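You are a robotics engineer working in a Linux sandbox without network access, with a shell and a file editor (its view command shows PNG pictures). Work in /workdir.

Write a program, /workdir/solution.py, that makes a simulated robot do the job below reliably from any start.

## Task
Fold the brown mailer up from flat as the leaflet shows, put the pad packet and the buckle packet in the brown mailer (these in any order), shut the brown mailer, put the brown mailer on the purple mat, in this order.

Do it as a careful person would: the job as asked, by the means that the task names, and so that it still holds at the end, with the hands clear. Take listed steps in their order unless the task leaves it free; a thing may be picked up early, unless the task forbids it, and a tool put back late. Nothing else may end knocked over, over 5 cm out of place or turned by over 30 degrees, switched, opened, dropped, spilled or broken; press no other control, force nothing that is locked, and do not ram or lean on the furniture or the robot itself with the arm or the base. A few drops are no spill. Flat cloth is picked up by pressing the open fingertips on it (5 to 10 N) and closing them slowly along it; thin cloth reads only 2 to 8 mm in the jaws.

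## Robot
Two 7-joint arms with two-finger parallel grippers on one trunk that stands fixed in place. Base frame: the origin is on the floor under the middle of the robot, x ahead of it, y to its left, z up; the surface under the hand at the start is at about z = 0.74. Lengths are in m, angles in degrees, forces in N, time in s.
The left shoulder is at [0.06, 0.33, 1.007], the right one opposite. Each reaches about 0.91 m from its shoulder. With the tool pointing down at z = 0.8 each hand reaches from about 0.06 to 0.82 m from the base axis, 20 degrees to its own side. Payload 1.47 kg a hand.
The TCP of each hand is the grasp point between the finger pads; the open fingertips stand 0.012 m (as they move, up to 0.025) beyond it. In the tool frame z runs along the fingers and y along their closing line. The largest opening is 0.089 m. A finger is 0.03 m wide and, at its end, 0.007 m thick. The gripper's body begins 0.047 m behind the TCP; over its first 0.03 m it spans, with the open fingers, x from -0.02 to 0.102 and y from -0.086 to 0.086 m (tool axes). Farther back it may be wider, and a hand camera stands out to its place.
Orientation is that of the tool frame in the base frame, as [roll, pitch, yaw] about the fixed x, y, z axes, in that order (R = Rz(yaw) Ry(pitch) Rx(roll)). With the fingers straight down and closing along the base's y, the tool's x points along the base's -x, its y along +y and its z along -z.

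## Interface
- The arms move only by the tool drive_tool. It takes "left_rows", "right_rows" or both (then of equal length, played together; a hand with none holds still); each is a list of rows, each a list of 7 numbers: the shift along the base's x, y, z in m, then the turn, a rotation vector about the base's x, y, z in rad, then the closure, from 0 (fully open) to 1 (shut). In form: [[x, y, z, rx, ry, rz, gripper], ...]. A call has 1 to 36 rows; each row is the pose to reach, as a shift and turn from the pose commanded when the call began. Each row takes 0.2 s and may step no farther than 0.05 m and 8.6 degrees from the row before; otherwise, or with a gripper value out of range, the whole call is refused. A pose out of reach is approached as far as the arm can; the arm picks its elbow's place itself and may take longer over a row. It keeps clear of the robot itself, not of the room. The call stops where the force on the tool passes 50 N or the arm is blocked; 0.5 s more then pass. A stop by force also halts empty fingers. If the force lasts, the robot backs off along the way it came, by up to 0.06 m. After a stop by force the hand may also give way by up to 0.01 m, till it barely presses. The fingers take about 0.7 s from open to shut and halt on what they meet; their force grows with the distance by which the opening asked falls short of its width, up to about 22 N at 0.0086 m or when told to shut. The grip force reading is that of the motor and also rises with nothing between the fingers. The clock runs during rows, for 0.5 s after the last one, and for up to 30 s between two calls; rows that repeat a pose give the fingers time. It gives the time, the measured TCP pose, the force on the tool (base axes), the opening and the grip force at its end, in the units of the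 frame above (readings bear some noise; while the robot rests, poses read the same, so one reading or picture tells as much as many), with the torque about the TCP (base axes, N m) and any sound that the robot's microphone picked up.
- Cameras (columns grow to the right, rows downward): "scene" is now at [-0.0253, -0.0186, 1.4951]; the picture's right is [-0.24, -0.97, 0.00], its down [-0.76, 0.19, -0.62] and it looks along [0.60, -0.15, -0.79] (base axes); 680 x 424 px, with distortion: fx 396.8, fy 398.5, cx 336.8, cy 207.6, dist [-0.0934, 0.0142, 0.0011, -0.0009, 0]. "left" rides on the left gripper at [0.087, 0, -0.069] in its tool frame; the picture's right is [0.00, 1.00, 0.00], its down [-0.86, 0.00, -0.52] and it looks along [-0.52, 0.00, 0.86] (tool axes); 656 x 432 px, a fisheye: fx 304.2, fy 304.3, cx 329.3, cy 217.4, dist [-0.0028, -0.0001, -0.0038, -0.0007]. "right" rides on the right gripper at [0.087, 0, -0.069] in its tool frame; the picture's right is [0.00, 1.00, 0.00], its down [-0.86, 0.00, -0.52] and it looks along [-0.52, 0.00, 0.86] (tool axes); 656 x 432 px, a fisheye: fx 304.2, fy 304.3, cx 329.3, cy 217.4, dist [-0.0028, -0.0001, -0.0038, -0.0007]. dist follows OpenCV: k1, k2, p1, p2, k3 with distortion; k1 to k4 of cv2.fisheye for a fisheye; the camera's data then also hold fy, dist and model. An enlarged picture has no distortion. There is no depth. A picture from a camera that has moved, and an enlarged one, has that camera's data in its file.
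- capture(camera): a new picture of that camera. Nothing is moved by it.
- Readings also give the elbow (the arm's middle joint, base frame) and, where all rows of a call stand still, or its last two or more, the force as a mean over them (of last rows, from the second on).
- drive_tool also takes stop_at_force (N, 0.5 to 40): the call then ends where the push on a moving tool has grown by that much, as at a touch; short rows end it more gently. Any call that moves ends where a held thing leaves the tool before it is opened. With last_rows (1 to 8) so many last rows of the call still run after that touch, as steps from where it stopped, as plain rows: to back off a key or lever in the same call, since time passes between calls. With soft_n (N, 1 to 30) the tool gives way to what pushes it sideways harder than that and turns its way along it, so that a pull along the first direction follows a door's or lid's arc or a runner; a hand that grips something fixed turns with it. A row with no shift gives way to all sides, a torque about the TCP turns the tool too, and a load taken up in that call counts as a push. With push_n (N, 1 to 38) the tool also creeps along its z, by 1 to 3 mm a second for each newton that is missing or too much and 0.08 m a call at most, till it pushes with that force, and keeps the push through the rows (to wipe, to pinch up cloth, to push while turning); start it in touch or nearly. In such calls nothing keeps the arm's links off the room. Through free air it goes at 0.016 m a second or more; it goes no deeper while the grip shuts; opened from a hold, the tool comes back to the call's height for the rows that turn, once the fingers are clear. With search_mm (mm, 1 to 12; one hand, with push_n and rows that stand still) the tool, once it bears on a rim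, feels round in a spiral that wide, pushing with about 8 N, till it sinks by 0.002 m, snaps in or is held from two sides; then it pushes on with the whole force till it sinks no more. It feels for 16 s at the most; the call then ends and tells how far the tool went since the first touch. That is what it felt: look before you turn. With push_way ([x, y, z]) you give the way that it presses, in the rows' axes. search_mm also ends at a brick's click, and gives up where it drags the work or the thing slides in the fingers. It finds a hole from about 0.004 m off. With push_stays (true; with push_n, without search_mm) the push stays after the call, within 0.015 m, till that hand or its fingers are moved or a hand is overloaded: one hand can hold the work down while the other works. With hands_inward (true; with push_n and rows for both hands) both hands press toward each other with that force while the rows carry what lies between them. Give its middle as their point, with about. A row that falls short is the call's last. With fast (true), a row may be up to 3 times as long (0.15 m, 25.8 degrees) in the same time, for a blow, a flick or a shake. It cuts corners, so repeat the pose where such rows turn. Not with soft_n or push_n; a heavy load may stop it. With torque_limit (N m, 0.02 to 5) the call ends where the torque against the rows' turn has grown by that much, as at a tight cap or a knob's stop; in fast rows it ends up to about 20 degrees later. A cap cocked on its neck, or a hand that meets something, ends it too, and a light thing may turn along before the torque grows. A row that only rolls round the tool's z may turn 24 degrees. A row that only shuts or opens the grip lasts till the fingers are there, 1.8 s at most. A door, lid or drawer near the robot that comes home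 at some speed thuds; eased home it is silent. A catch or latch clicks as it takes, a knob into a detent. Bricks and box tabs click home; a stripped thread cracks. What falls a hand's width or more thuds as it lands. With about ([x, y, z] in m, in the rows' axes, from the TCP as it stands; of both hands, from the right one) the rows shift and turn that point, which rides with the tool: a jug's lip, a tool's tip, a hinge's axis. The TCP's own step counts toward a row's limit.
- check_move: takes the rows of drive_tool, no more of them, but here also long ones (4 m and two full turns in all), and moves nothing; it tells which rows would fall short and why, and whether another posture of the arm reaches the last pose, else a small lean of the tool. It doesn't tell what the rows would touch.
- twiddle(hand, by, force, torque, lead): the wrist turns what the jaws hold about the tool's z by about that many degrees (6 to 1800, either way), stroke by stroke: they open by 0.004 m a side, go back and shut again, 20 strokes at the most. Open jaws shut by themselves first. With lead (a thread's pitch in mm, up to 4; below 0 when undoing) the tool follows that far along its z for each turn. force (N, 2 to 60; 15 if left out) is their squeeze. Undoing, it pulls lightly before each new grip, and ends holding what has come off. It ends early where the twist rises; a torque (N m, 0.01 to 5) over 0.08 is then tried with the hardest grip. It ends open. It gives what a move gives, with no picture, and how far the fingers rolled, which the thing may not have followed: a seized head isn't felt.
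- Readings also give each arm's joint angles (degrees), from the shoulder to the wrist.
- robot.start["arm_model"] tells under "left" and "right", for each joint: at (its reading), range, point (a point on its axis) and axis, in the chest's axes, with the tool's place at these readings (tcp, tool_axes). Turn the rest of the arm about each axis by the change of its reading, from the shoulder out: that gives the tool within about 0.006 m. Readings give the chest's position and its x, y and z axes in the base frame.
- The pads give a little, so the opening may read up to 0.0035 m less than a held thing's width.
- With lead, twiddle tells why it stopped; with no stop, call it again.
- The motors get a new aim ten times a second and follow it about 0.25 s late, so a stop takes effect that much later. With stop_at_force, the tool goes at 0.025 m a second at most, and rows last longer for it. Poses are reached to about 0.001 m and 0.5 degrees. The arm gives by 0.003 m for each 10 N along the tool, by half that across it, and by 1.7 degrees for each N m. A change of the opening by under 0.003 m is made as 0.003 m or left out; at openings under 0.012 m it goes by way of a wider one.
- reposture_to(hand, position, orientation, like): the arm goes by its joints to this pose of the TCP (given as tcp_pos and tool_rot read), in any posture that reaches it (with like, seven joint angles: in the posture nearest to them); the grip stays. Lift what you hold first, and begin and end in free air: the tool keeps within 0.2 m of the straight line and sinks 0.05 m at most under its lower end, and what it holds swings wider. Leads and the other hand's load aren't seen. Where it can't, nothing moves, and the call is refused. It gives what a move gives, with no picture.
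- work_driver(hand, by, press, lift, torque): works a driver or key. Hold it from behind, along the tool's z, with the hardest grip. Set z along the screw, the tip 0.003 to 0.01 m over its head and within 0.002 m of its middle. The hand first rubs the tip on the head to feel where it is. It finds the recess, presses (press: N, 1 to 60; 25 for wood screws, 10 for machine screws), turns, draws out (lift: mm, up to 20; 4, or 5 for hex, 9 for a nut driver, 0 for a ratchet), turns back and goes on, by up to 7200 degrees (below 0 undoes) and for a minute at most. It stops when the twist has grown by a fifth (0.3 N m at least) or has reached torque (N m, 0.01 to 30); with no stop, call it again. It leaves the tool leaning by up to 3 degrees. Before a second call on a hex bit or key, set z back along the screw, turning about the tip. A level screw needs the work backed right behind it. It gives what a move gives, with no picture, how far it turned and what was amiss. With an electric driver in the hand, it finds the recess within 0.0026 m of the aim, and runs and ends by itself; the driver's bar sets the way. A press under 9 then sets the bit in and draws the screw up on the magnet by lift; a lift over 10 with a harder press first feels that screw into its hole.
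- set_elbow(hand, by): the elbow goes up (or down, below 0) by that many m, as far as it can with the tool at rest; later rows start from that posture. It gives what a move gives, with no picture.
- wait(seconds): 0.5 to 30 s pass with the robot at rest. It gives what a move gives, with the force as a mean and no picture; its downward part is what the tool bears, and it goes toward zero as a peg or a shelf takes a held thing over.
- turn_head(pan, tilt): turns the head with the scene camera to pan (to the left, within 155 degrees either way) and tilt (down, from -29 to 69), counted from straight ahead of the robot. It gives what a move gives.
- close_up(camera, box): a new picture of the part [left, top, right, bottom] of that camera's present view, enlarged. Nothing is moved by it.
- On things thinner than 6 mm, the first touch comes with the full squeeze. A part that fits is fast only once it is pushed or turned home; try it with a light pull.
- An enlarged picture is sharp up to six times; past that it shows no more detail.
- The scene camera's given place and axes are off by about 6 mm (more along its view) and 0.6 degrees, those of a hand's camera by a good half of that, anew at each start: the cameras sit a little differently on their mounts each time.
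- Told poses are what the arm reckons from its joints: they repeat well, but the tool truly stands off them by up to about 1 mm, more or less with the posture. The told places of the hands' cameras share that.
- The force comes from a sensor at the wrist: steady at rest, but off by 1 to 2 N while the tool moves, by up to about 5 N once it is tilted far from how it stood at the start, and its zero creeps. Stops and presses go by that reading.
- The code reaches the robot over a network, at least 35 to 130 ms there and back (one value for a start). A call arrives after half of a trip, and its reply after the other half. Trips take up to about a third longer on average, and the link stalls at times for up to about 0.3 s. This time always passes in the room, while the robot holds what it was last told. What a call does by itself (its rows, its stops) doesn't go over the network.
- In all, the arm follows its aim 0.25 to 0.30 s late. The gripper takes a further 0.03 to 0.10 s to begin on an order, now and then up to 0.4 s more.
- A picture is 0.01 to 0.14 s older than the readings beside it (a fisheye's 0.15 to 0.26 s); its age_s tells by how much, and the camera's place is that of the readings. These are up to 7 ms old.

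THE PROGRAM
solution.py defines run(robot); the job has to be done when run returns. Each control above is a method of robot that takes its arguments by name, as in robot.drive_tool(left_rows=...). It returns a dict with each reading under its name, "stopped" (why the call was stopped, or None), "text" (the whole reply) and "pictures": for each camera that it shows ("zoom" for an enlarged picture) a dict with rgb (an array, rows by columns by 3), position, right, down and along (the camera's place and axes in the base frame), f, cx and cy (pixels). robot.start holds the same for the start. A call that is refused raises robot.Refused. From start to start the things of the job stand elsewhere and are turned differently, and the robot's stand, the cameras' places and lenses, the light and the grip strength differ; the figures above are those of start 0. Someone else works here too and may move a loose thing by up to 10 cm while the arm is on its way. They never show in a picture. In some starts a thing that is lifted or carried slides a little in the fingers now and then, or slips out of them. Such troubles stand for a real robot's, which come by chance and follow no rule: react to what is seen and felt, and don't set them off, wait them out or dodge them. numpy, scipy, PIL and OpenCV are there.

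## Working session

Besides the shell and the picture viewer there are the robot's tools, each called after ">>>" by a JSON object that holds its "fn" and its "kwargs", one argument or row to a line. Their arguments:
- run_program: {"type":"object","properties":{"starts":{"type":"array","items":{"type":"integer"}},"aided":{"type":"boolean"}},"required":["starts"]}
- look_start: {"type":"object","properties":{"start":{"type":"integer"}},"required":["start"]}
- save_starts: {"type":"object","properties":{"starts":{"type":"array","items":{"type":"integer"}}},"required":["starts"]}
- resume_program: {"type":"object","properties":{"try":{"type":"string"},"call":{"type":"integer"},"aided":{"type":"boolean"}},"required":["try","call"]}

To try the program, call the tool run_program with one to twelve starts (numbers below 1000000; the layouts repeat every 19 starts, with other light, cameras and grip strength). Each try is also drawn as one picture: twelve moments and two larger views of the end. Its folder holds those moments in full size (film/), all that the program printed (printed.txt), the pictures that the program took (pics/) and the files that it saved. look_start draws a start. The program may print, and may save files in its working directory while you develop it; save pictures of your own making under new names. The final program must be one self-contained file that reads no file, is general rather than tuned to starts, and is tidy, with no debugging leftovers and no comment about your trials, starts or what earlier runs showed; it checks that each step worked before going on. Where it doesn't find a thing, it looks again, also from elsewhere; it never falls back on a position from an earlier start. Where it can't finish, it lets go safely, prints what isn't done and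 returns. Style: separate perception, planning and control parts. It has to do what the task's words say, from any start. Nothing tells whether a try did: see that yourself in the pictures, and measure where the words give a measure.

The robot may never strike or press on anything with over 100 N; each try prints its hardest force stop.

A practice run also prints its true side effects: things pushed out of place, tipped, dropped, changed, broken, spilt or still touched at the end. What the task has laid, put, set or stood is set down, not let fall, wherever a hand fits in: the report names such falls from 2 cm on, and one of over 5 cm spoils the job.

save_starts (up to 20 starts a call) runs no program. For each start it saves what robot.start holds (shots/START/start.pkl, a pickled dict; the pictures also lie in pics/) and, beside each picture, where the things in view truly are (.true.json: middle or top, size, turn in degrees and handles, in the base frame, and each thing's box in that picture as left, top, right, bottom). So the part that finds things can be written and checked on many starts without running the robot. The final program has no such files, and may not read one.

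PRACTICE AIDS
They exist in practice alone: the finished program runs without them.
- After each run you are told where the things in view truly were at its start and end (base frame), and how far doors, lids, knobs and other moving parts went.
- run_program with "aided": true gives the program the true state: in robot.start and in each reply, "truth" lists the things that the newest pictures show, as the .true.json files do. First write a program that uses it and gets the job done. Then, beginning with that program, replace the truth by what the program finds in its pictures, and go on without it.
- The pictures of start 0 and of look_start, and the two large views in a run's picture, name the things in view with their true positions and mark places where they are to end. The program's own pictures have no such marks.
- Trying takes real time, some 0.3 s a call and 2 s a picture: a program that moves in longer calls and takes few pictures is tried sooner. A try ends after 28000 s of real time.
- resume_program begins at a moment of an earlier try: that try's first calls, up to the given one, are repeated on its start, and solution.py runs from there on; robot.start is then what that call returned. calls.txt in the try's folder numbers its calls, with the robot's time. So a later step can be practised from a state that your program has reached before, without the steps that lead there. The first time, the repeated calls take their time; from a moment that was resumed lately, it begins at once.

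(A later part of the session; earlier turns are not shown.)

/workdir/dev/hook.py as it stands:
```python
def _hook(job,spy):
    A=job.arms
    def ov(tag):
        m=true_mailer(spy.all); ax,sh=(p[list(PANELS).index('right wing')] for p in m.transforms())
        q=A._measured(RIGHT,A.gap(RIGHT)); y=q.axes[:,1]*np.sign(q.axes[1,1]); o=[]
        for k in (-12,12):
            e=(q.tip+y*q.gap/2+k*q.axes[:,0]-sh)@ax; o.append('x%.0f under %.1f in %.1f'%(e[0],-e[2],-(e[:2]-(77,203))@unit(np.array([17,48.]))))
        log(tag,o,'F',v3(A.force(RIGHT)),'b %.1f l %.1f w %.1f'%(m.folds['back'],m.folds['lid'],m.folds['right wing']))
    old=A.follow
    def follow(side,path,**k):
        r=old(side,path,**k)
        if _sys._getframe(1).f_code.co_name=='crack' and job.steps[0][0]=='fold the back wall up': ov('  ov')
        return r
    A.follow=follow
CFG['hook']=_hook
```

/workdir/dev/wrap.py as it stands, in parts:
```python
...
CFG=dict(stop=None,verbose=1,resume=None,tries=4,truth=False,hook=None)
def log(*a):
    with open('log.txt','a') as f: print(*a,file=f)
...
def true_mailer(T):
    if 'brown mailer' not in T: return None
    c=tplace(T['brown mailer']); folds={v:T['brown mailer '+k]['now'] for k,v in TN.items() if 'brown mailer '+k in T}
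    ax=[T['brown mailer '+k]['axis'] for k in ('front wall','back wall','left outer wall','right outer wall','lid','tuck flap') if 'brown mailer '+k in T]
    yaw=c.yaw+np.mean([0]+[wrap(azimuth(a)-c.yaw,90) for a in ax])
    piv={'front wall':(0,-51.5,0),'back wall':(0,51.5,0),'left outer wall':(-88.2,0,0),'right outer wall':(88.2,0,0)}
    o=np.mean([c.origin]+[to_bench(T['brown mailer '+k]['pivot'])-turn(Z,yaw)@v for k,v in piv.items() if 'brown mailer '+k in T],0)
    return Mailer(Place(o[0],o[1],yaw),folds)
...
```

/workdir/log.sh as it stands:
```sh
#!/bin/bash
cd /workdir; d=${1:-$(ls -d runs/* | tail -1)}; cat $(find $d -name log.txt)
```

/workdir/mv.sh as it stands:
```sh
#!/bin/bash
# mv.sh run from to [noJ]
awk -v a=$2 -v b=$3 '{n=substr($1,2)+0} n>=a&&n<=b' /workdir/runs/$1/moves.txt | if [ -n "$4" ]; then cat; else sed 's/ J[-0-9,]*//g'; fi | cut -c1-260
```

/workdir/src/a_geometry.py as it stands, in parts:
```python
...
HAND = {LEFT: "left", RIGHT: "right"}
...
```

```bash
cd /workdir && ./mv.sh 060_start3 72 78 | cut -c1-120; ./mv.sh 060_start3 93 99 | cut -c1-120; ./mv.sh 060_start17 73 78 | cut -c1-120;./mv.sh 060_start17 94 101 | cut -c1-120; ./ed <<'EOF'
sub('C',"self.give * (trial - self.trials[0]) / 15","self.give * (trial - 12) / 15")
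sub('C',"trials=[15, 21]","trials=[20, 27]")
EOF
./mk "truth=True,tries=1,stop='push the tray out'" 060_start3 "fold the back"; sed -i "s/        return r$/        if job.steps[0][0]=='fold the back wall up' and len(path)==8: raise GiveUp('x')\n        return r/" dev/hook.py;  ./mk "truth=True,tries=1,stop='push the tray out'" 060_start3 "fold the back"; tail -12 solution.py | cut -c1-150
```

```text
#72 crack<fold_back r 84.9,173.9,11.9 g59.8 F-0.2,0.2,-0.4 | 
#73 crack<fold_back r 86.1,167.0,3.8 g61.2 F-0.9,5.6,0.8 | 
#74 crack<fold_back r 85.9,166.0,3.8 g61.2 F-0.7,5.9,0.2 |  box 4.0,487.8,-1.8
#75 crack<fold_back r 87.2,162.5,28.4 g61.2 F1.0,4.7,-0.6 | back=6 lid=5
#76 crack<fold_back r 87.9,155.8,51.1 g61.2 F1.0,5.2,-0.3 | back=13 lid=11
#77 crack<fold_back r 87.3,141.1,71.7 g59.8 F-0.6,0.5,-0.3 | back=1 lid=-1
#78 lift<crack r 87.5,140.1,100.3 g59.8 F-0.2,0.4,-0.8 | 
#93 crack<fold_back r 84.8,173.5,11.5 g60.5 F-0.4,0.1,0.0 | 
#94 crack<fold_back r 86.0,166.3,4.0 g61.2 F-0.2,5.5,0.7 |  box 4.0,486.6,-2.9
#95 crack<fold_back r 85.3,165.8,4.0 g61.2 F-1.2,5.3,0.8 | lid=0
#96 crack<fold_back r 86.9,161.6,28.1 g61.2 F0.3,5.1,-0.3 | back=7 lid=5
#97 crack<fold_back r 87.3,154.9,51.2 g61.2 F1.2,5.2,-0.3 | back=13 lid=11
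#98 crack<fold_back r 87.3,141.0,71.7 g60.5 F-0.2,0.3,0.0 | back=2 lid=-1
#99 lift<crack r 87.6,140.7,99.9 g60.5 F0.2,-0.1,-0.7 | 
#73 crack<fold_back r 85.2,166.9,4.5 g61.2 F-0.8,5.0,3.4 | 
#74 crack<fold_back r 85.2,165.8,4.5 g60.8 F-1.2,4.7,1.5 | 
#75 crack<fold_back r 86.6,162.7,28.5 g60.8 F0.3,4.9,0.1 | back=7 lid=5 box -3.5,427.6,-1.8
#76 crack<fold_back r 87.0,155.5,51.5 g61.2 F-0.6,5.6,0.0 | back=13 lid=11
#77 crack<fold_back r 87.8,141.7,71.6 g60.0 F0.3,0.2,-0.4 | back=1 lid=-1
#78 lift<crack r 88.1,141.4,100.0 g60.0 F-0.3,0.4,0.0 | 
#94 crack<fold_back r 85.3,167.1,4.4 g60.8 F-1.0,3.8,2.7 | 
#95 crack<fold_back r 84.7,164.7,4.4 g60.8 F-1.7,5.9,3.0 |  box -3.7,426.1,-2.9
#96 crack<fold_back r 87.0,160.9,27.5 g60.4 F-0.6,4.2,-0.2 | back=9 lid=4
#97 crack<fold_back r 87.2,153.4,50.5 g60.4 F-0.2,4.6,0.2 | back=16 lid=9
#98 crack<fold_back r 88.1,142.4,71.9 g60.8 F0.1,4.2,0.2 | back=23 lid=13 RWg=2
#99 crack<fold_back r 89.4,128.0,90.5 g60.8 F0.0,4.8,1.2 | back=32
#100 crack<fold_back r 85.4,171.9,23.9 g59.7 F-0.3,0.1,-0.2 | back=11 lid=1
#101 fold_back r 91.4,9.6,133.3 g60.4 F0.3,2.8,1.2 | back=89 lid=9 LWg=-5 box -3.8,425.2,-4.0
resume at call 62
resume at call 62
            e=(q.tip+y*q.gap/2+k*q.axes[:,0]-sh)@ax; o.append('x%.0f under %.1f in %.1f'%(e[0],-e[2],-(e[:2]-(77,203))@unit(np.array([17,48.]))))
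        log(tag,o,'F',v3(A.force(RIGHT)),'b %.1f l %.1f w %.1f'%(m.folds['back'],m.folds['lid'],m.folds['right wing']))
    old=A.follow
    def follow(side,path,**k):
        r=old(side,path,**k)
        if _sys._getframe(1).f_code.co_name=='crack' and job.steps[0][0]=='fold the back wall up': ov('  ov')
        if job.steps[0][0]=='fold the back wall up' and len(path)==8: raise GiveUp('x')
        return r
    A.follow=follow
CFG['hook']=_hook
CFG.update(truth=True,tries=1,stop='push the tray out')
CFG.update(resume={'n': 62, 'what': 'fold the back wall up', 'shapes': {-1: 'flat', 1: 'flat'}, 'depth': 826.0, 'place': [2.6620317366238426, 483.6145
```

>>> {"fn": "resume_program", "kwargs": {
  "try": "060_start3",
  "call": 62,
  "aided": true
}}

```text
start 3: the program ran to its end; ended at 157 s after 19 calls; force stops 0; side effects: spares box is still touched; picture: runs/064_start3/film.png
truly, at the start (base frame, m): brown mailer middle [0.482, -0.086, 0.742], turned -94.0 degrees; pad packet middle [0.478, 0.319, 0.748], turned -126.0 degrees; brown mailer inside top [0.486, -0.086, 0.743], turned -94.0 degrees; buckle packet middle [0.668, 0.158, 0.748], turned -56.0 degrees; purple mat top [0.57, -0.4, 0.742], turned -90.0 degrees; brown mailer right front ear middle [0.395, -0.187, 0.742], turned to -0.0 degrees (shut 90.0, open 0.0); brown mailer right outer wall middle [0.473, -0.202, 0.742], turned to 1.0 degrees (shut 90.0, open 0.0); brown mailer right wall top middle [0.471, -0.234, 0.743], turned to 0.1 degrees (shut 90.0, open 0.0); brown mailer left inner wall middle [0.494, 0.094, 0.742], turned to -0.0 degrees (shut 90.0, open 0.0); brown mailer front wall middle [0.402, -0.08, 0.742], turned to 0.0 degrees (shut 90.0, open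 0.0); brown mailer left wall top middle [0.492, 0.063, 0.742], turned to -0.0 degrees (shut 90.0, open 0.0); brown mailer right inner wall middle [0.469, -0.265, 0.743], turned to 0.0 degrees (shut 90.0, open 0.0); brown mailer left front ear middle [0.411, 0.027, 0.742], turned to 0.0 degrees (shut 90.0, open 0.0); brown mailer left outer wall middle [0.49, 0.031, 0.742], turned to 0.1 degrees (shut 90.0, open 0.0); brown mailer right back ear middle [0.552, -0.198, 0.742], turned to -0.0 degrees (shut 90.0, open 0.0); brown mailer back wall middle [0.561, -0.091, 0.742], turned to -0.0 degrees (shut 90.0, open 0.0)
truly, at the end (base frame, m): brown mailer middle [0.486, -0.003, 0.741], turned -92.0 degrees; pad packet middle [0.478, 0.319, 0.748], turned -126.0 degrees; brown mailer inside top [0.49, -0.003, 0.743], turned -92.0 degrees; buckle packet middle [0.661, 0.247, 0.748], turned -57.0 degrees; purple mat top [0.57, -0.4, 0.742], turned -90.0 degrees; brown mailer right lid wing middle [0.639, -0.106, 0.763], turned to 1.0 degrees (shut 90.0, open 0.0); brown mailer front wall middle [0.434, -0.001, 0.77], turned to 87.8 degrees (shut 90.0, open 0.0); brown mailer lid middle [0.643, -0.009, 0.763], turned to 0.5 degrees (shut 90.0, open 0.0); brown mailer back wall middle [0.566, -0.006, 0.747], turned to 11.3 degrees (shut 90.0, open 0.0); brown mailer left outer wall middle [0.491, 0.114, 0.742], turned to 0.4 degrees (shut 90.0, open 0.0); brown mailer left front ear middle [0.428, 0.105, 0.768], turned to -25.0 degrees (shut 90.0, open 0.0); brown mailer tuck flap middle [0.716, -0.012, 0.778], turned to 0.0 degrees (shut 90.0, open 0.0); brown mailer right back ear middle [0.56, -0.113, 0.747], turned to 0.2 degrees (shut 90.0, open 0.0); brown mailer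 left back ear middle [0.569, 0.102, 0.747], turned to 0.2 degrees (shut 90.0, open 0.0); brown mailer left wall top middle [0.492, 0.146, 0.742], turned to -0.0 degrees (shut 90.0, open 0.0); brown mailer right front ear middle [0.42, -0.105, 0.768], turned to -25.0 degrees (shut 90.0, open 0.0)
truly, parts that move: brown mailer right front ear turns from 90 (shut) to 0 (open) degrees: -0 at the start, -25 to -0 on the way, -25 at the end; brown mailer right outer wall turns from 90 (shut) to 0 (open) degrees: 1 at the start, 0.1 to 1 on the way, 0.1 at the end; brown mailer right wall top turns from 90 (shut) to 0 (open) degrees: 0.1 at the start, 0.1 to 0.1 on the way, 0.1 at the end; brown mailer left inner wall turns from 90 (shut) to 0 (open) degrees: -0 at the start, -0 to -0 on the way, -0 at the end; brown mailer front wall turns from 90 (shut) to 0 (open) degrees: 0 at the start, 0 to 88 on the way, 87.8 at the end; brown mailer left wall top turns from 90 (shut) to 0 (open) degrees: -0 at the start, -0 to -0 on the way, -0 at the end; brown mailer right inner wall turns from 90 (shut) to 0 (open) degrees: 0 at the start, 0 to 0 on the way, 0 at the end; brown mailer left front ear turns from 90 (shut) to 0 (open) degrees: 0 at the start, -25 to 0 on the way, -25 at the end
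```

```bash
cd /workdir && ./log.sh
```

```text
#1 t=0 real=1 fold the back wall up
  #3 track 0.006 err 0.3,-1.7,0.2
  #9 track 0.006 err 0.3,-1.5,0.2
  ov ['x83 under -8.8 in -3.3', 'x106 under -8.8 in -3.4'] F -0.2,0.5,-0.3 b 0.0 l -0.0 w 0.0
  ov ['x85 under -0.6 in 1.2', 'x108 under -0.6 in 1.2'] F -0.5,4.7,1.4 b 0.0 l -0.0 w 0.0
  ov ['x81 under 0.2 in 2.0', 'x104 under 0.3 in 1.6'] F 0.0,4.9,0.6 b 0.0 l 0.4 w 0.4
  ov ['x80 under 6.3 in 2.9', 'x103 under 6.1 in 2.4'] F -0.8,3.5,1.3 b 2.5 l 0.2 w 0.3
  ov ['x82 under 5.7 in 4.1', 'x104 under 5.3 in 3.7'] F 0.1,3.4,-0.1 b 9.5 l 4.4 w 0.3
  ov ['x81 under 4.8 in 5.3', 'x104 under 4.5 in 4.9'] F 0.0,4.1,-0.3 b 15.7 l 9.7 w 0.8
  ov ['x81 under 4.4 in 6.1', 'x104 under 4.4 in 5.6'] F 0.1,3.9,0.3 b 23.5 l 12.4 w 1.3
  ov ['x82 under 3.6 in 7.3', 'x104 under 3.6 in 7.0'] F -0.5,4.2,1.5 b 33.0 l 12.8 w 1.3
  ov ['x80 under 10.4 in -4.1', 'x103 under 10.4 in -4.6'] F 0.5,-0.3,-0.4 b 11.3 l 0.5 w 1.0
GIVEUP x
```

```bash
cd /workdir && rm dev/hook.py && ./ed <<'EOF'
sub('C',"trials=[20, 27], crack=40, give=3)","trials=[20, 24, 27],\n                 crack=40, give=3)")
sub('W',"""        c=oldread(options,*a); m=true_mailer(spy.all)
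        log('  #%d read'%spy.n,c,""","""        c3=''
        if CFG.get('hands') and not a and list(list(options.values())[0])[0] in ('back','front'):
            keep=E.mailer; c3='(3cam %s)'%oldread(options,HAND.values()); E.mailer=keep
        c=oldread(options,*a); m=true_mailer(spy.all)
        log('  #%d read'%spy.n,c,c3,""")
EOF
./mk "truth=True,tries=2,hands=True"
```

```text
(no output)
```

>>> {"fn": "run_program", "kwargs": {
  "starts": [8,9,3,7,13,0,14,15],
  "aided": true
}}

```text
start 8: the program ran to its end; ended at 422 s after 192 calls; force stops 0; side effects: spares box right side is still touched; spares box right inner is still touched; picture: runs/065_start8/film.png
truly, at the start (base frame, m): brown mailer middle [0.43, -0.156, 0.742], turned -60.0 degrees; pad packet middle [0.345, 0.15, 0.748], turned 4.0 degrees; brown mailer inside top [0.434, -0.154, 0.743], turned -60.0 degrees; buckle packet middle [0.55, 0.197, 0.748], turned -36.0 degrees; purple mat top [0.47, -0.45, 0.742], turned -90.0 degrees; brown mailer right inner wall middle [0.52, -0.311, 0.743], turned to 0.0 degrees (shut 90.0, open 0.0); brown mailer right wall top middle [0.505, -0.285, 0.743], turned to 0.0 degrees (shut 90.0, open 0.0); brown mailer right outer wall middle [0.489, -0.257, 0.742], turned to 1.1 degrees (shut 90.0, open 0.0); brown mailer right front ear middle [0.416, -0.288, 0.742], turned to -0.0 degrees (shut 90.0, open 0.0); brown mailer left lid wing middle [0.518, 0.008, 0.742], turned to 0.0 degrees (shut 90.0, open 0.0); brown mailer left back ear middle [0.444, -0.024, 0.742], turned to 0.0 degrees (shut 90.0, open 0.0); brown mailer right back ear middle [0.552, -0.209, 0.742], turned to -0.0 degrees (shut 90.0, open 0.0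); brown mailer left inner wall middle [0.34, 0.0, 0.742], turned to 0.0 degrees (shut 90.0, open 0.0); brown mailer left wall top middle [0.355, -0.027, 0.742], turned to 0.0 degrees (shut 90.0, open 0.0); brown mailer left outer wall middle [0.371, -0.055, 0.742], turned to 0.0 degrees (shut 90.0, open 0.0); brown mailer lid middle [0.567, -0.076, 0.742], turned to -0.0 degrees (shut 90.0, open 0.0)
truly, at the end (base frame, m): brown mailer middle [0.456, 0.06, 0.742], turned -94.0 degrees; pad packet middle [0.451, 0.297, 0.748], turned 5.0 degrees; brown mailer inside top [0.46, 0.059, 0.743], turned -94.0 degrees; buckle packet middle [0.572, 0.249, 0.748], turned -37.0 degrees; purple mat top [0.47, -0.45, 0.742], turned -90.0 degrees; brown mailer right front ear middle [0.416, -0.023, 0.772], turned to 89.9 degrees (shut 90.0, open 0.0); brown mailer right inner wall middle [0.45, -0.022, 0.774], turned to 118.4 degrees (shut 90.0, open 0.0); brown mailer right wall top middle [0.45, -0.025, 0.8], turned to 61.2 degrees (shut 90.0, open 0.0); brown mailer right outer wall middle [0.45, -0.028, 0.77], turned to 90.4 degrees (shut 90.0, open 0.0); brown mailer left front ear middle [0.398, 0.169, 0.767], turned to -26.8 degrees (shut 90.0, open 0.0); brown mailer front wall middle [0.4, 0.064, 0.77], turned to 80.4 degrees (shut 90.0, open 0.0); brown mailer back wall middle [0.512, 0.056, 0.77], turned to 80.3 degrees (shut 90.0, open 0.0); brown mailer lid middle [0.525, 0.055, 0.847], turned to 0.9 degrees (shut 90.0, open 0.0); brown mailer left outer wall middle [0.464, 0.176, 0.742], turned to 0.3 degrees (shut 90.0, open 0.0); brown mailer left wall top middle [0.467, 0.208, 0.743], turned to 1.0 degrees (shut 90.0, open 0.0); brown mailer left inner wall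 middle [0.469, 0.239, 0.744], turned to 1.1 degrees (shut 90.0, open 0.0)
truly, parts that move: brown mailer right inner wall turns from 90 (shut) to 0 (open) degrees: 0 at the start, 0 to 118.6 on the way, 118.4 at the end; brown mailer right wall top turns from 90 (shut) to 0 (open) degrees: 0 at the start, 0 to 72.4 on the way, 61.2 at the end; brown mailer right outer wall turns from 90 (shut) to 0 (open) degrees: 1.1 at the start, -0 to 91.8 on the way, 90.4 at the end; brown mailer right front ear turns from 90 (shut) to 0 (open) degrees: -0 at the start, -54.1 to 160.2 on the way, 89.9 at the end; brown mailer left lid wing turns from 90 (shut) to 0 (open) degrees: 0 at the start, -4.4 to 0.1 on the way, -0.9 at the end; brown mailer left back ear turns from 90 (shut) to 0 (open) degrees: 0 at the start, -50.3 to 155.4 on the way, 155 at the end; brown mailer right back ear turns from 90 (shut) to 0 (open) degrees: -0 at the start, -50.3 to 152.9 on the way, 89.9 at the end; brown mailer left inner wall turns from 90 (shut) to 0 (open) degrees: 0 at the start, 0 to 1.3 on the way, 1.1 at the end

start 9: the program ran to its end; ended at 652 s after 316 calls; force stops 0; side effects: none; picture: runs/065_start9/film.png
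truly, at the start (base frame, m): brown mailer middle [0.458, -0.076, 0.741], turned -19.0 degrees; pad packet middle [0.355, 0.307, 0.748], turned 22.0 degrees; brown mailer inside top [0.46, -0.072, 0.743], turned -19.0 degrees; buckle packet middle [0.64, 0.28, 0.748], turned 134.0 degrees; purple mat top [0.47, -0.35, 0.742], turned -90.0 degrees; brown mailer left lid wing middle [0.418, 0.106, 0.741], turned to 0.0 degrees (shut 90.0, open 0.0); brown mailer front wall middle [0.432, -0.151, 0.741], turned to 0.0 degrees (shut 90.0, open 0.0); brown mailer tuck flap middle [0.535, 0.144, 0.741], turned to -0.0 degrees (shut 90.0, open 0.0); brown mailer lid middle [0.51, 0.074, 0.741], turned to -0.0 degrees (shut 90.0, open 0.0); brown mailer left front ear middle [0.331, -0.115, 0.741], turned to -0.0 degrees (shut 90.0, open 0.0); brown mailer right front ear middle [0.534, -0.186, 0.741], turned to -0.0 degrees (shut 90.0, open 0.0); brown mailer left back ear middle [0.383, 0.034, 0.741], turned to 0.0 degrees (shut 90.0, open 0.0); brown mailer back wall middle [0.485, 0.0, 0.741], turned to -0.0 degrees (shut 90.0, open 0.0); brown mailer left outer wall middle [0.348, -0.038, 0.741], turned to -0.0 degrees (shut 90.0, open 0.0); brown mailer right outer wall middle [0.569, -0.115, 0.741], turned to -0.0 degrees (shut 90.0, open 0.0); brown mailer left wall top middle [0.318, -0.027, 0.741], turned to -0.0 degrees (shut 90.0, open 0.0)
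truly, at the end (base frame, m): brown mailer middle [0.471, -0.35, 0.743], turned -90.0 degrees; brown mailer right wall top middle [0.472, -0.435, 0.8], turned to 90.7 degrees (shut 90.0, open 0.0); brown mailer right front ear middle [0.442, -0.435, 0.771], turned to 89.6 degrees (shut 90.0, open 0.0); brown mailer lid middle [0.472, -0.35, 0.798], turned to 91.2 degrees (shut 90.0, open 0.0); brown mailer front wall middle [0.419, -0.35, 0.772], turned to 89.3 degrees (shut 90.0, open 0.0); brown mailer tuck flap middle [0.422, -0.35, 0.771], turned to 88.3 degrees (shut 90.0, open 0.0); brown mailer right lid wing middle [0.472, -0.427, 0.778], turned to 88.9 degrees (shut 90.0, open 0.0); brown mailer right inner wall middle [0.472, -0.431, 0.773], turned to 88.6 degrees (shut 90.0, open 0.0); brown mailer right outer wall middle [0.472, -0.438, 0.772], turned to 89.5 degrees (shut 90.0, open 0.0); brown mailer left wall top middle [0.471, -0.264, 0.8], turned to 92.5 degrees (shut 90.0, open 0.0); brown mailer back wall middle [0.522, -0.349, 0.772], turned to 91.2 degrees (shut 90.0, open 0.0); brown mailer left front ear middle [0.441, -0.265, 0.771], turned to 89.5 degrees (shut 90.0, open 0.0); brown mailer left lid wing middle [0.472, -0.272, 0.778], turned to 88.9 degrees (shut 90.0, open 0.0); brown mailer left inner wall middle [0.471, -0.268, 0.773], turned to 86.8 degrees (shut 90.0, open 0.0); brown mailer left outer wall middle [0.471, -0.261, 0.772], turned to 89.5 degrees (shut 90.0, open 0.0); lamp box middle [0.36, 0.771, 0.761], turned -3.0 degrees
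truly, parts that move: brown mailer left lid wing turns from 90 (shut) to 0 (open) degrees: 0 at the start, 0 to 154.3 on the way, 88.9 at the end; brown mailer front wall turns from 90 (shut) to 0 (open) degrees: 0 at the start, 0 to 156.2 on the way, 89.3 at the end; brown mailer tuck flap turns from 90 (shut) to 0 (open) degrees: -0 at the start, -1 to 124.9 on the way, 88.3 at the end; brown mailer lid turns from 90 (shut) to 0 (open) degrees: -0 at the start, -7.7 to 91.3 on the way, 91.2 at the end; brown mailer left front ear turns from 90 (shut) to 0 (open) degrees: -0 at the start, -62.7 to 159.4 on the way, 89.5 at the end; brown mailer right front ear turns from 90 (shut) to 0 (open) degrees: -0 at the start, -62.7 to 160.3 on the way, 89.6 at the end; brown mailer left back ear turns from 90 (shut) to 0 (open) degrees: 0 at the start, -58.3 to 155.8 on the way, 89.4 at the end; brown mailer back wall turns from 90 (shut) to 0 (open) degrees: -0 at the start, -0 to 157.3 on the way, 91.2 at the end

start 3: the program ran to its end; ended at 134 s after 68 calls; force stops 0; side effects: spares box is still touched; picture: runs/065_start3/film.png
truly, at the start (base frame, m): brown mailer middle [0.482, -0.086, 0.742], turned -94.0 degrees; pad packet middle [0.478, 0.319, 0.748], turned -126.0 degrees; brown mailer inside top [0.486, -0.086, 0.743], turned -94.0 degrees; buckle packet middle [0.668, 0.158, 0.748], turned -56.0 degrees; purple mat top [0.57, -0.4, 0.742], turned -90.0 degrees; brown mailer right front ear middle [0.395, -0.187, 0.742], turned to -0.0 degrees (shut 90.0, open 0.0); brown mailer right outer wall middle [0.473, -0.202, 0.742], turned to 1.0 degrees (shut 90.0, open 0.0); brown mailer right wall top middle [0.471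, -0.234, 0.743], turned to 0.1 degrees (shut 90.0, open 0.0); brown mailer left inner wall middle [0.494, 0.094, 0.742], turned to -0.0 degrees (shut 90.0, open 0.0); brown mailer front wall middle [0.402, -0.08, 0.742], turned to 0.0 degrees (shut 90.0, open 0.0); brown mailer left wall top middle [0.492, 0.063, 0.742], turned to -0.0 degrees (shut 90.0, open 0.0); brown mailer right inner wall middle [0.469, -0.265, 0.743], turned to 0.0 degrees (shut 90.0, open 0.0); brown mailer left front ear middle [0.411, 0.027, 0.742], turned to 0.0 degrees (shut 90.0, open 0.0); brown mailer left outer wall middle [0.49, 0.031, 0.742], turned to 0.1 degrees (shut 90.0, open 0.0); brown mailer right back ear middle [0.552, -0.198, 0.742], turned to -0.0 degrees (shut 90.0, open 0.0); brown mailer back wall middle [0.561, -0.091, 0.742], turned to -0.0 degrees (shut 90.0, open 0.0)
truly, at the end (base frame, m): brown mailer middle [0.464, 0.0, 0.741], turned -91.0 degrees; pad packet middle [0.478, 0.319, 0.748], turned -126.0 degrees; brown mailer inside top [0.468, -0.001, 0.743], turned -91.0 degrees; buckle packet middle [0.661, 0.237, 0.748], turned -57.0 degrees; purple mat top [0.57, -0.4, 0.742], turned -90.0 degrees; brown mailer back wall middle [0.545, -0.002, 0.741], turned to 0.0 degrees (shut 90.0, open 0.0); brown mailer left back ear middle [0.544, 0.106, 0.742], turned to 0.0 degrees (shut 90.0, open 0.0); brown mailer front wall middle [0.385, 0.001, 0.742], turned to 0.1 degrees (shut 90.0, open 0.0); brown mailer left outer wall middle [0.466, 0.116, 0.742], turned to 0.2 degrees (shut 90.0, open 0.0); brown mailer right back ear middle [0.542, -0.109, 0.742], turned to 0.1 degrees (shut 90.0, open 0.0); brown mailer lid middle [0.623, -0.003, 0.742], turned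 to -0.0 degrees (shut 90.0, open 0.0); brown mailer right outer wall middle [0.463, -0.117, 0.741], turned to 0.0 degrees (shut 90.0, open 0.0); brown mailer right front ear middle [0.384, -0.107, 0.742], turned to 0.1 degrees (shut 90.0, open 0.0); brown mailer left wall top middle [0.466, 0.148, 0.742], turned to -0.0 degrees (shut 90.0, open 0.0); brown mailer left front ear middle [0.387, 0.108, 0.742], turned to 0.4 degrees (shut 90.0, open 0.0); brown mailer left lid wing middle [0.625, 0.095, 0.742], turned to 0.0 degrees (shut 90.0, open 0.0)
truly, parts that move: brown mailer right front ear turns from 90 (shut) to 0 (open) degrees: -0 at the start, -0 to 0.1 on the way, 0.1 at the end; brown mailer right outer wall turns from 90 (shut) to 0 (open) degrees: 1 at the start, -0 to 1 on the way, 0 at the end; brown mailer right wall top turns from 90 (shut) to 0 (open) degrees: 0.1 at the start, 0.1 to 0.1 on the way, 0.1 at the end; brown mailer left inner wall turns from 90 (shut) to 0 (open) degrees: -0 at the start, -0 to -0 on the way, -0 at the end; brown mailer front wall turns from 90 (shut) to 0 (open) degrees: 0 at the start, 0 to 0.1 on the way, 0.1 at the end; brown mailer left wall top turns from 90 (shut) to 0 (open) degrees: -0 at the start, -0 to -0 on the way, -0 at the end; brown mailer right inner wall turns from 90 (shut) to 0 (open) degrees: 0 at the start, 0 to 0 on the way, 0 at the end; brown mailer left front ear turns from 90 (shut) to 0 (open) degrees: 0 at the start, 0 to 0.4 on the way, 0.4 at the end

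start 7: the program ran to its end; ended at 418 s after 185 calls; force stops 0; side effects: spares box right side is still touched; spares box right inner is still touched; picture: runs/065_start7/film.png
truly, at the start (base frame, m): brown mailer middle [0.567, -0.083, 0.741], turned -63.0 degrees; pad packet middle [0.835, 0.209, 0.748], turned -152.0 degrees; brown mailer inside top [0.571, -0.081, 0.743], turned -63.0 degrees; buckle packet middle [0.601, 0.33, 0.748], turned -140.0 degrees; purple mat top [0.62, -0.45, 0.742], turned -90.0 degrees; brown mailer front wall middle [0.496, -0.119, 0.741], turned to 0.0 degrees (shut 90.0, open 0.0); lamp box middle [0.51, 0.671, 0.761], turned -3.0 degrees; brown mailer right front ear middle [0.546, -0.214, 0.741], turned to -0.0 degrees (shut 90.0, open 0.0); brown mailer left front ear middle [0.448, -0.023, 0.741], turned to -0.0 degrees (shut 90.0, open 0.0); pad box middle [0.51, 0.759, 0.756], turned -2.0 degrees; brown mailer right outer wall middle [0.62, -0.187, 0.741], turned to -0.0 degrees (shut 90.0, open 0.0); brown mailer left outer wall middle [0.514, 0.021, 0.741], turned to -0.0 degrees (shut 90.0, open 0.0); brown mailer right wall top middle [0.635, -0.215, 0.741], turned to -0.0 degrees (shut 90.0, open 0.0); brown mailer left wall top middle [0.499, 0.049, 0.741], turned to -0.0 degrees (shut 90.0, open 0.0); header sign middle [0.69, 0.695, 0.785], turned 0.0 degrees; brown mailer right inner wall middle [0.649, -0.243, 0.741], turned to -0.0 degrees (shut 90.0, open 0.0)
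truly, at the end (base frame, m): brown mailer middle [0.466, 0.004, 0.742], turned -90.0 degrees; pad packet middle [0.835, 0.209, 0.748], turned -152.0 degrees; brown mailer inside top [0.47, 0.004, 0.743], turned -90.0 degrees; buckle packet middle [0.601, 0.33, 0.748], turned -140.0 degrees; purple mat top [0.62, -0.45, 0.742], turned -90.0 degrees; brown mailer right front ear middle [0.436, -0.081, 0.769], turned to 89.7 degrees (shut 90.0, open 0.0); brown mailer right inner wall middle [0.466, -0.078, 0.774], turned to 116.1 degrees (shut 90.0, open 0.0); brown mailer right wall top middle [0.466, -0.081, 0.8], turned to 63.7 degrees (shut 90.0, open 0.0); brown mailer right outer wall middle [0.466, -0.084, 0.77], turned to 90.3 degrees (shut 90.0, open 0.0); brown mailer right back ear middle [0.495, -0.081, 0.769], turned to 89.7 degrees (shut 90.0, open 0.0); brown mailer front wall middle [0.414, 0.004, 0.77], turned to 87.7 degrees (shut 90.0, open 0.0); brown mailer right lid wing middle [0.513, -0.094, 0.849], turned to 2.5 degrees (shut 90.0, open 0.0); brown mailer back wall middle [0.518, 0.004, 0.77], turned to 90.1 degrees (shut 90.0, open 0.0); brown mailer lid middle [0.514, 0.004, 0.849], turned to 4.1 degrees (shut 90.0, open 0.0); brown mailer left inner wall middle [0.467, 0.086, 0.772], turned to 98.3 degrees (shut 90.0, open 0.0); brown mailer left front ear middle [0.436, 0.089, 0.77], turned to 89.4 degrees (shut 90.0, open 0.0)
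truly, parts that move: brown mailer front wall turns from 90 (shut) to 0 (open) degrees: 0 at the start, -0.3 to 154.8 on the way, 87.7 at the end; brown mailer right front ear turns from 90 (shut) to 0 (open) degrees: -0 at the start, -58.1 to 157.6 on the way, 89.7 at the end; brown mailer left front ear turns from 90 (shut) to 0 (open) degrees: -0 at the start, -58.1 to 159 on the way, 89.4 at the end; brown mailer right outer wall turns from 90 (shut) to 0 (open) degrees: -0 at the start, -0 to 90.5 on the way, 90.3 at the end; brown mailer left outer wall turns from 90 (shut) to 0 (open) degrees: -0 at the start, -0.1 to 90.8 on the way, 89.6 at the end; brown mailer right wall top turns from 90 (shut) to 0 (open) degrees: -0 at the start, -0 to 74.4 on the way, 63.7 at the end; brown mailer left wall top turns from 90 (shut) to 0 (open) degrees: -0 at the start, -0.6 to 81.5 on the way, 80.9 at the end; brown mailer right inner wall turns from 90 (shut) to 0 (open) degrees: -0 at the start, -0 to 117.2 on the way, 116.1 at the end

start 13: the program ran to its end; ended at 697 s after 332 calls; force stops 0; side effects: none; picture: runs/065_start13/film.png
truly, at the start (base frame, m): brown mailer middle [0.478, -0.043, 0.741], turned -170.0 degrees; pad packet middle [0.414, 0.207, 0.748], turned -100.0 degrees; brown mailer inside top [0.479, -0.047, 0.743], turned -170.0 degrees; buckle packet middle [0.575, 0.192, 0.748], turned -61.0 degrees; purple mat top [0.52, -0.45, 0.742], turned -90.0 degrees; lamp box middle [0.41, 0.671, 0.761], turned -3.0 degrees; header sign middle [0.59, 0.695, 0.785], turned 0.0 degrees; brown mailer lid middle [0.505, -0.199, 0.741], turned to -0.0 degrees (shut 90.0, open 0.0); pad box middle [0.41, 0.759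, 0.756], turned -2.0 degrees; brown mailer tuck flap middle [0.518, -0.273, 0.741], turned to -0.0 degrees (shut 90.0, open 0.0); brown mailer back wall middle [0.492, -0.122, 0.741], turned to -0.0 degrees (shut 90.0, open 0.0); brown mailer right lid wing middle [0.409, -0.216, 0.741], turned to 0.0 degrees (shut 90.0, open 0.0); brown mailer left lid wing middle [0.602, -0.183, 0.741], turned to 0.0 degrees (shut 90.0, open 0.0); brown mailer right back ear middle [0.386, -0.138, 0.741], turned to 0.0 degrees (shut 90.0, open 0.0); brown mailer left back ear middle [0.598, -0.102, 0.741], turned to 0.0 degrees (shut 90.0, open 0.0); brown mailer right outer wall middle [0.363, -0.063, 0.741], turned to -0.0 degrees (shut 90.0, open 0.0)
truly, at the end (base frame, m): brown mailer middle [0.445, 0.043, 0.741], turned -91.0 degrees; pad packet middle [0.449, 0.066, 0.751], turned 178.0 degrees; brown mailer inside top [0.449, 0.043, 0.743], turned -91.0 degrees; buckle packet middle [0.449, -0.002, 0.751], turned 179.0 degrees; purple mat top [0.52, -0.45, 0.742], turned -90.0 degrees; brown mailer left lid wing middle [0.452, 0.12, 0.828], turned to 89.5 degrees (shut 90.0, open 0.0); brown mailer left wall top middle [0.448, 0.128, 0.798], turned to 91.6 degrees (shut 90.0, open 0.0); brown mailer left outer wall middle [0.448, 0.132, 0.77], turned to 89.5 degrees (shut 90.0, open 0.0); brown mailer left front ear middle [0.418, 0.129, 0.769], turned to 89.4 degrees (shut 90.0, open 0.0); brown mailer left inner wall middle [0.447, 0.125, 0.771], turned to 87.7 degrees (shut 90.0, open 0.0); brown mailer left back ear middle [0.476, 0.128, 0.768], turned to 89.5 degrees (shut 90.0, open 0.0); brown mailer tuck flap middle [0.414, 0.044, 0.872], turned to 72.1 degrees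 (shut 90.0, open 0.0); brown mailer lid middle [0.467, 0.043, 0.839], turned to 34.0 degrees (shut 90.0, open 0.0); brown mailer right lid wing middle [0.448, -0.034, 0.828], turned to 88.8 degrees (shut 90.0, open 0.0); brown mailer right wall top middle [0.443, -0.042, 0.798], turned to 91.2 degrees (shut 90.0, open 0.0); brown mailer right outer wall middle [0.443, -0.045, 0.77], turned to 89.5 degrees (shut 90.0, open 0.0)
truly, parts that move: brown mailer lid turns from 90 (shut) to 0 (open) degrees: -0 at the start, -2.4 to 59.1 on the way, 34 at the end; brown mailer tuck flap turns from 90 (shut) to 0 (open) degrees: -0 at the start, -0.5 to 124.8 on the way, 72.1 at the end; brown mailer back wall turns from 90 (shut) to 0 (open) degrees: -0 at the start, -0 to 153.7 on the way, 91.3 at the end; brown mailer right lid wing turns from 90 (shut) to 0 (open) degrees: 0 at the start, -8.7 to 155 on the way, 88.8 at the end; brown mailer left lid wing turns from 90 (shut) to 0 (open) degrees: 0 at the start, 0 to 156.8 on the way, 89.5 at the end; brown mailer right back ear turns from 90 (shut) to 0 (open) degrees: 0 at the start, -46.3 to 154 on the way, 89.5 at the end; brown mailer left back ear turns from 90 (shut) to 0 (open) degrees: 0 at the start, -46.3 to 156.1 on the way, 89.5 at the end; brown mailer right outer wall turns from 90 (shut) to 0 (open) degrees: -0 at the start, -0 to 90.9 on the way, 89.5 at the end

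start 0: the program ran to its end; ended at 458 s after 202 calls; force stops 0; side effects: spares box right side is still touched; spares box right inner is still touched; picture: runs/065_start0/film.png
truly, at the start (base frame, m): brown mailer middle [0.697, -0.086, 0.741], turned 92.0 degrees; pad packet middle [0.518, 0.122, 0.748], turned -80.0 degrees; brown mailer inside top [0.693, -0.086, 0.743], turned 92.0 degrees; buckle packet middle [0.478, 0.209, 0.748], turned -5.0 degrees; purple mat top [0.62, -0.45, 0.742], turned -90.0 degrees; brown mailer right lid wing middle [0.535, 0.006, 0.741], turned to 0.0 degrees (shut 90.0, open 0.0); brown mailer left lid wing middle [0.542, -0.189, 0.741], turned to 0.0 degrees (shut 90.0, open 0.0); brown mailer right back ear middle [0.615, 0.019, 0.741], turned to 0.0 degrees (shut 90.0, open 0.0); brown mailer tuck flap middle [0.464, -0.094, 0.741], turned to -0.0 degrees (shut 90.0, open 0.0); brown mailer lid middle [0.539, -0.091, 0.741], turned to -0.0 degrees (shut 90.0, open 0.0); brown mailer left back ear middle [0.623, -0.196, 0.741], turned to 0.0 degrees (shut 90.0, open 0.0); brown mailer right inner wall middle [0.691, 0.094, 0.741], turned to -0.0 degrees (shut 90.0, open 0.0); brown mailer right wall top middle [0.692, 0.063, 0.741], turned to -0.0 degrees (shut 90.0, open 0.0); brown mailer right outer wall middle [0.693, 0.031, 0.741], turned to -0.0 degrees (shut 90.0, open 0.0); brown mailer back wall middle [0.617, -0.089, 0.741], turned to -0.0 degrees (shut 90.0, open 0.0); brown mailer left wall top middle [0.703, -0.235, 0.741], turned to -0.0 degrees (shut 90.0, open 0.0)
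truly, at the end (base frame, m): brown mailer middle [0.461, 0.002, 0.742], turned -94.0 degrees; pad packet middle [0.571, 0.294, 0.748], turned -80.0 degrees; brown mailer inside top [0.465, 0.002, 0.743], turned -94.0 degrees; buckle packet middle [0.449, 0.283, 0.748], turned -5.0 degrees; purple mat top [0.62, -0.45, 0.742], turned -90.0 degrees; brown mailer right front ear middle [0.427, -0.081, 0.768], turned to 89.8 degrees (shut 90.0, open 0.0); brown mailer right inner wall middle [0.455, -0.08, 0.774], turned to 117.2 degrees (shut 90.0, open 0.0); brown mailer right wall top middle [0.455, -0.083, 0.8], turned to 62.6 degrees (shut 90.0, open 0.0); brown mailer right outer wall middle [0.455, -0.086, 0.77], turned to 90.3 degrees (shut 90.0, open 0.0); brown mailer right back ear middle [0.487, -0.085, 0.771], turned to 89.8 degrees (shut 90.0, open 0.0); brown mailer front wall middle [0.41, 0.005, 0.77], turned to 91.5 degrees (shut 90.0, open 0.0); brown mailer back wall middle [0.515, -0.002, 0.77], turned to 84.6 degrees (shut 90.0, open 0.0); brown mailer lid middle [0.513, -0.002, 0.848], turned to 10.9 degrees (shut 90.0, open 0.0); brown mailer left front ear middle [0.439, 0.09, 0.768], turned to 87.5 degrees (shut 90.0, open 0.0); brown mailer tuck flap middle [0.506, -0.002, 0.922], turned to 0.2 degrees (shut 90.0, open 0.0); brown mailer left back ear middle [0.499, 0.086, 0.771], turned to 86.2 degrees (shut 90.0, open 0.0)
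truly, parts that move: brown mailer right lid wing turns from 90 (shut) to 0 (open) degrees: 0 at the start, -0.3 to 1 on the way, -0.3 at the end; brown mailer left lid wing turns from 90 (shut) to 0 (open) degrees: 0 at the start, -0.3 to 0 on the way, -0.3 at the end; brown mailer right back ear turns from 90 (shut) to 0 (open) degrees: 0 at the start, -44.3 to 155.5 on the way, 89.8 at the end; brown mailer tuck flap turns from 90 (shut) to 0 (open) degrees: -0 at the start, -0 to 0.2 on the way, 0.2 at the end; brown mailer lid turns from 90 (shut) to 0 (open) degrees: -0 at the start, -0.4 to 22 on the way, 10.9 at the end; brown mailer left back ear turns from 90 (shut) to 0 (open) degrees: 0 at the start, -44.3 to 155.1 on the way, 86.2 at the end; brown mailer right inner wall turns from 90 (shut) to 0 (open) degrees: -0 at the start, -0 to 120.4 on the way, 117.2 at the end; brown mailer right wall top turns from 90 (shut) to 0 (open) degrees: -0 at the start, -0 to 74.1 on the way, 62.6 at the end

start 14: the program ran to its end; ended at 684 s after 335 calls; force stops 0; side effects: none; picture: runs/065_start14/film.png
truly, at the start (base frame, m): brown mailer middle [0.576, -0.029, 0.742], turned -134.0 degrees; pad packet middle [0.738, 0.236, 0.748], turned 176.0 degrees; brown mailer inside top [0.579, -0.032, 0.744], turned -134.0 degrees; buckle packet middle [0.584, 0.221, 0.748], turned -37.0 degrees; purple mat top [0.57, -0.35, 0.742], turned -90.0 degrees; brown mailer right inner wall middle [0.451, -0.158, 0.743], turned to -0.0 degrees (shut 90.0, open 0.0); brown mailer right wall top middle [0.472, -0.135, 0.743], turned to -0.0 degrees (shut 90.0, open 0.0); brown mailer right back ear middle [0.557, -0.161, 0.743], turned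 to -0.0 degrees (shut 90.0, open 0.0); brown mailer right outer wall middle [0.494, -0.113, 0.742], turned to -0.0 degrees (shut 90.0, open 0.0); brown mailer right lid wing middle [0.622, -0.21, 0.743], turned to 0.2 degrees (shut 90.0, open 0.0); brown mailer right front ear middle [0.445, -0.051, 0.742], turned to -0.0 degrees (shut 90.0, open 0.0); brown mailer back wall middle [0.634, -0.085, 0.743], turned to 0.1 degrees (shut 90.0, open 0.0); brown mailer lid middle [0.69, -0.14, 0.743], turned to 0.0 degrees (shut 90.0, open 0.0); brown mailer front wall middle [0.519, 0.027, 0.742], turned to 0.0 degrees (shut 90.0, open 0.0); brown mailer left front ear middle [0.595, 0.103, 0.742], turned to 0.1 degrees (shut 90.0, open 0.0); brown mailer tuck flap middle [0.743, -0.192, 0.743], turned to -0.0 degrees (shut 90.0, open 0.0)
truly, at the end (base frame, m): brown mailer middle [0.573, -0.348, 0.743], turned -89.0 degrees; brown mailer front wall middle [0.521, -0.349, 0.772], turned to 89.3 degrees (shut 90.0, open 0.0); brown mailer tuck flap middle [0.524, -0.349, 0.771], turned to 88.2 degrees (shut 90.0, open 0.0); brown mailer right wall top middle [0.574, -0.433, 0.8], turned to 92.0 degrees (shut 90.0, open 0.0); brown mailer right front ear middle [0.545, -0.434, 0.771], turned to 89.4 degrees (shut 90.0, open 0.0); brown mailer lid middle [0.574, -0.348, 0.798], turned to 91.3 degrees (shut 90.0, open 0.0); brown mailer right lid wing middle [0.575, -0.426, 0.778], turned to 88.9 degrees (shut 90.0, open 0.0); brown mailer right inner wall middle [0.574, -0.43, 0.773], turned to 87.3 degrees (shut 90.0, open 0.0); brown mailer right outer wall middle [0.574, -0.437, 0.772], turned to 89.5 degrees (shut 90.0, open 0.0); brown mailer left wall top middle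 [0.572, -0.263, 0.8], turned to 92.7 degrees (shut 90.0, open 0.0); brown mailer left front ear middle [0.542, -0.264, 0.771], turned to 89.4 degrees (shut 90.0, open 0.0); brown mailer left lid wing middle [0.573, -0.271, 0.778], turned to 88.9 degrees (shut 90.0, open 0.0); brown mailer left inner wall middle [0.572, -0.267, 0.773], turned to 86.6 degrees (shut 90.0, open 0.0); brown mailer left outer wall middle [0.572, -0.26, 0.772], turned to 89.5 degrees (shut 90.0, open 0.0); brown mailer back wall middle [0.624, -0.347, 0.772], turned to 91.1 degrees (shut 90.0, open 0.0); lamp box middle [0.46, 0.771, 0.761], turned -3.0 degrees
truly, parts that move: brown mailer right inner wall turns from 90 (shut) to 0 (open) degrees: -0 at the start, -0 to 117.2 on the way, 87.3 at the end; brown mailer right wall top turns from 90 (shut) to 0 (open) degrees: -0 at the start, -0 to 94.2 on the way, 92 at the end; brown mailer right back ear turns from 90 (shut) to 0 (open) degrees: -0 at the start, -59.8 to 155.4 on the way, 89.4 at the end; brown mailer right outer wall turns from 90 (shut) to 0 (open) degrees: -0 at the start, -0 to 91.5 on the way, 89.5 at the end; brown mailer right lid wing turns from 90 (shut) to 0 (open) degrees: 0.2 at the start, -8 to 153.6 on the way, 88.9 at the end; brown mailer right front ear turns from 90 (shut) to 0 (open) degrees: -0 at the start, -60.3 to 158.8 on the way, 89.4 at the end; brown mailer back wall turns from 90 (shut) to 0 (open) degrees: 0.1 at the start, -0 to 157.9 on the way, 91.1 at the end; brown mailer lid turns from 90 (shut) to 0 (open) degrees: 0 at the start, -8.6 to 91.4 on the way, 91.3 at the end

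start 15: the program ran to its end; ended at 815 s after 383 calls; force stops 1, the hardest at 50 N; side effects: none; picture: runs/065_start15/film.png
truly, at the start (base frame, m): brown mailer middle [0.533, -0.028, 0.741], turned -179.0 degrees; pad packet middle [0.62, 0.221, 0.748], turned -102.0 degrees; brown mailer inside top [0.533, -0.032, 0.743], turned -179.0 degrees; buckle packet middle [0.448, 0.176, 0.748], turned -33.0 degrees; purple mat top [0.52, -0.4, 0.742], turned -90.0 degrees; brown mailer lid middle [0.537, -0.186, 0.741], turned to -0.0 degrees (shut 90.0, open 0.0); brown mailer back wall middle [0.535, -0.108, 0.741], turned to -0.0 degrees (shut 90.0, open 0.0); brown mailer right lid wing middle [0.439, -0.189, 0.741], turned to 0.0 degrees (shut 90.0, open 0.0); brown mailer tuck flap middle [0.539, -0.261, 0.741], turned to -0.0 degrees (shut 90.0, open 0.0); brown mailer right back ear middle [0.427, -0.109, 0.741], turned to 0.0 degrees (shut 90.0, open 0.0); brown mailer left lid wing middle [0.634, -0.184, 0.741], turned to 0.0 degrees (shut 90.0, open 0.0); lamp box middle [0.41, 0.721, 0.761], turned -3.0 degrees; brown mailer left back ear middle [0.642, -0.104, 0.741], turned to 0.0 degrees (shut 90.0, open 0.0); header sign middle [0.59, 0.745, 0.785], turned 0.0 degrees; brown mailer right outer wall middle [0.416, -0.031, 0.741], turned to -0.0 degrees (shut 90.0, open 0.0); pad box middle [0.41, 0.809, 0.756], turned -2.0 degrees
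truly, at the end (base frame, m): brown mailer middle [0.523, -0.401, 0.743], turned -91.0 degrees; brown mailer front wall middle [0.471, -0.4, 0.772], turned to 89.3 degrees (shut 90.0, open 0.0); brown mailer tuck flap middle [0.474, -0.4, 0.771], turned to 88.3 degrees (shut 90.0, open 0.0); brown mailer lid middle [0.523, -0.401, 0.798], turned to 91.2 degrees (shut 90.0, open 0.0); brown mailer right wall top middle [0.521, -0.486, 0.8], turned to 90.7 degrees (shut 90.0, open 0.0); brown mailer right front ear middle [0.492, -0.486, 0.771], turned to 89.4 degrees (shut 90.0, open 0.0); brown mailer right lid wing middle [0.522, -0.478, 0.778], turned to 88.9 degrees (shut 90.0, open 0.0); brown mailer left wall top middle [0.524, -0.316, 0.8], turned to 91.4 degrees (shut 90.0, open 0.0); brown mailer right inner wall middle [0.521, -0.482, 0.773], turned to 88.6 degrees (shut 90.0, open 0.0); brown mailer right outer wall middle [0.521, -0.49, 0.772], turned to 89.5 degrees (shut 90.0, open 0.0); brown mailer left front ear middle [0.495, -0.316, 0.771], turned to 89.6 degrees (shut 90.0, open 0.0); brown mailer left lid wing middle [0.525, -0.324, 0.778], turned to 88.9 degrees (shut 90.0, open 0.0); brown mailer left inner wall middle [0.524, -0.32, 0.773], turned to 87.9 degrees (shut 90.0, open 0.0); brown mailer left outer wall middle [0.524, -0.313, 0.772], turned to 89.5 degrees (shut 90.0, open 0.0); brown mailer back wall middle [0.574, -0.402, 0.772], turned to 91.2 degrees (shut 90.0, open 0.0); lamp box middle [0.41, 0.721, 0.761], turned -3.0 degrees
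truly, parts that move: brown mailer lid turns from 90 (shut) to 0 (open) degrees: -0 at the start, -4.1 to 91.3 on the way, 91.2 at the end; brown mailer back wall turns from 90 (shut) to 0 (open) degrees: -0 at the start, -0 to 154.3 on the way, 91.2 at the end; brown mailer right lid wing turns from 90 (shut) to 0 (open) degrees: 0 at the start, -9.3 to 153.9 on the way, 88.9 at the end; brown mailer tuck flap turns from 90 (shut) to 0 (open) degrees: -0 at the start, -0.1 to 125.4 on the way, 88.3 at the end; brown mailer right back ear turns from 90 (shut) to 0 (open) degrees: 0 at the start, -48.2 to 152.3 on the way, 89.5 at the end; brown mailer left lid wing turns from 90 (shut) to 0 (open) degrees: 0 at the start, -3.5 to 154.1 on the way, 88.9 at the end; brown mailer left back ear turns from 90 (shut) to 0 (open) degrees: 0 at the start, -48.2 to 154.7 on the way, 89.5 at the end; brown mailer right outer wall turns from 90 (shut) to 0 (open) degrees: -0 at the start, -0 to 90.8 on the way, 89.5 at the end
```

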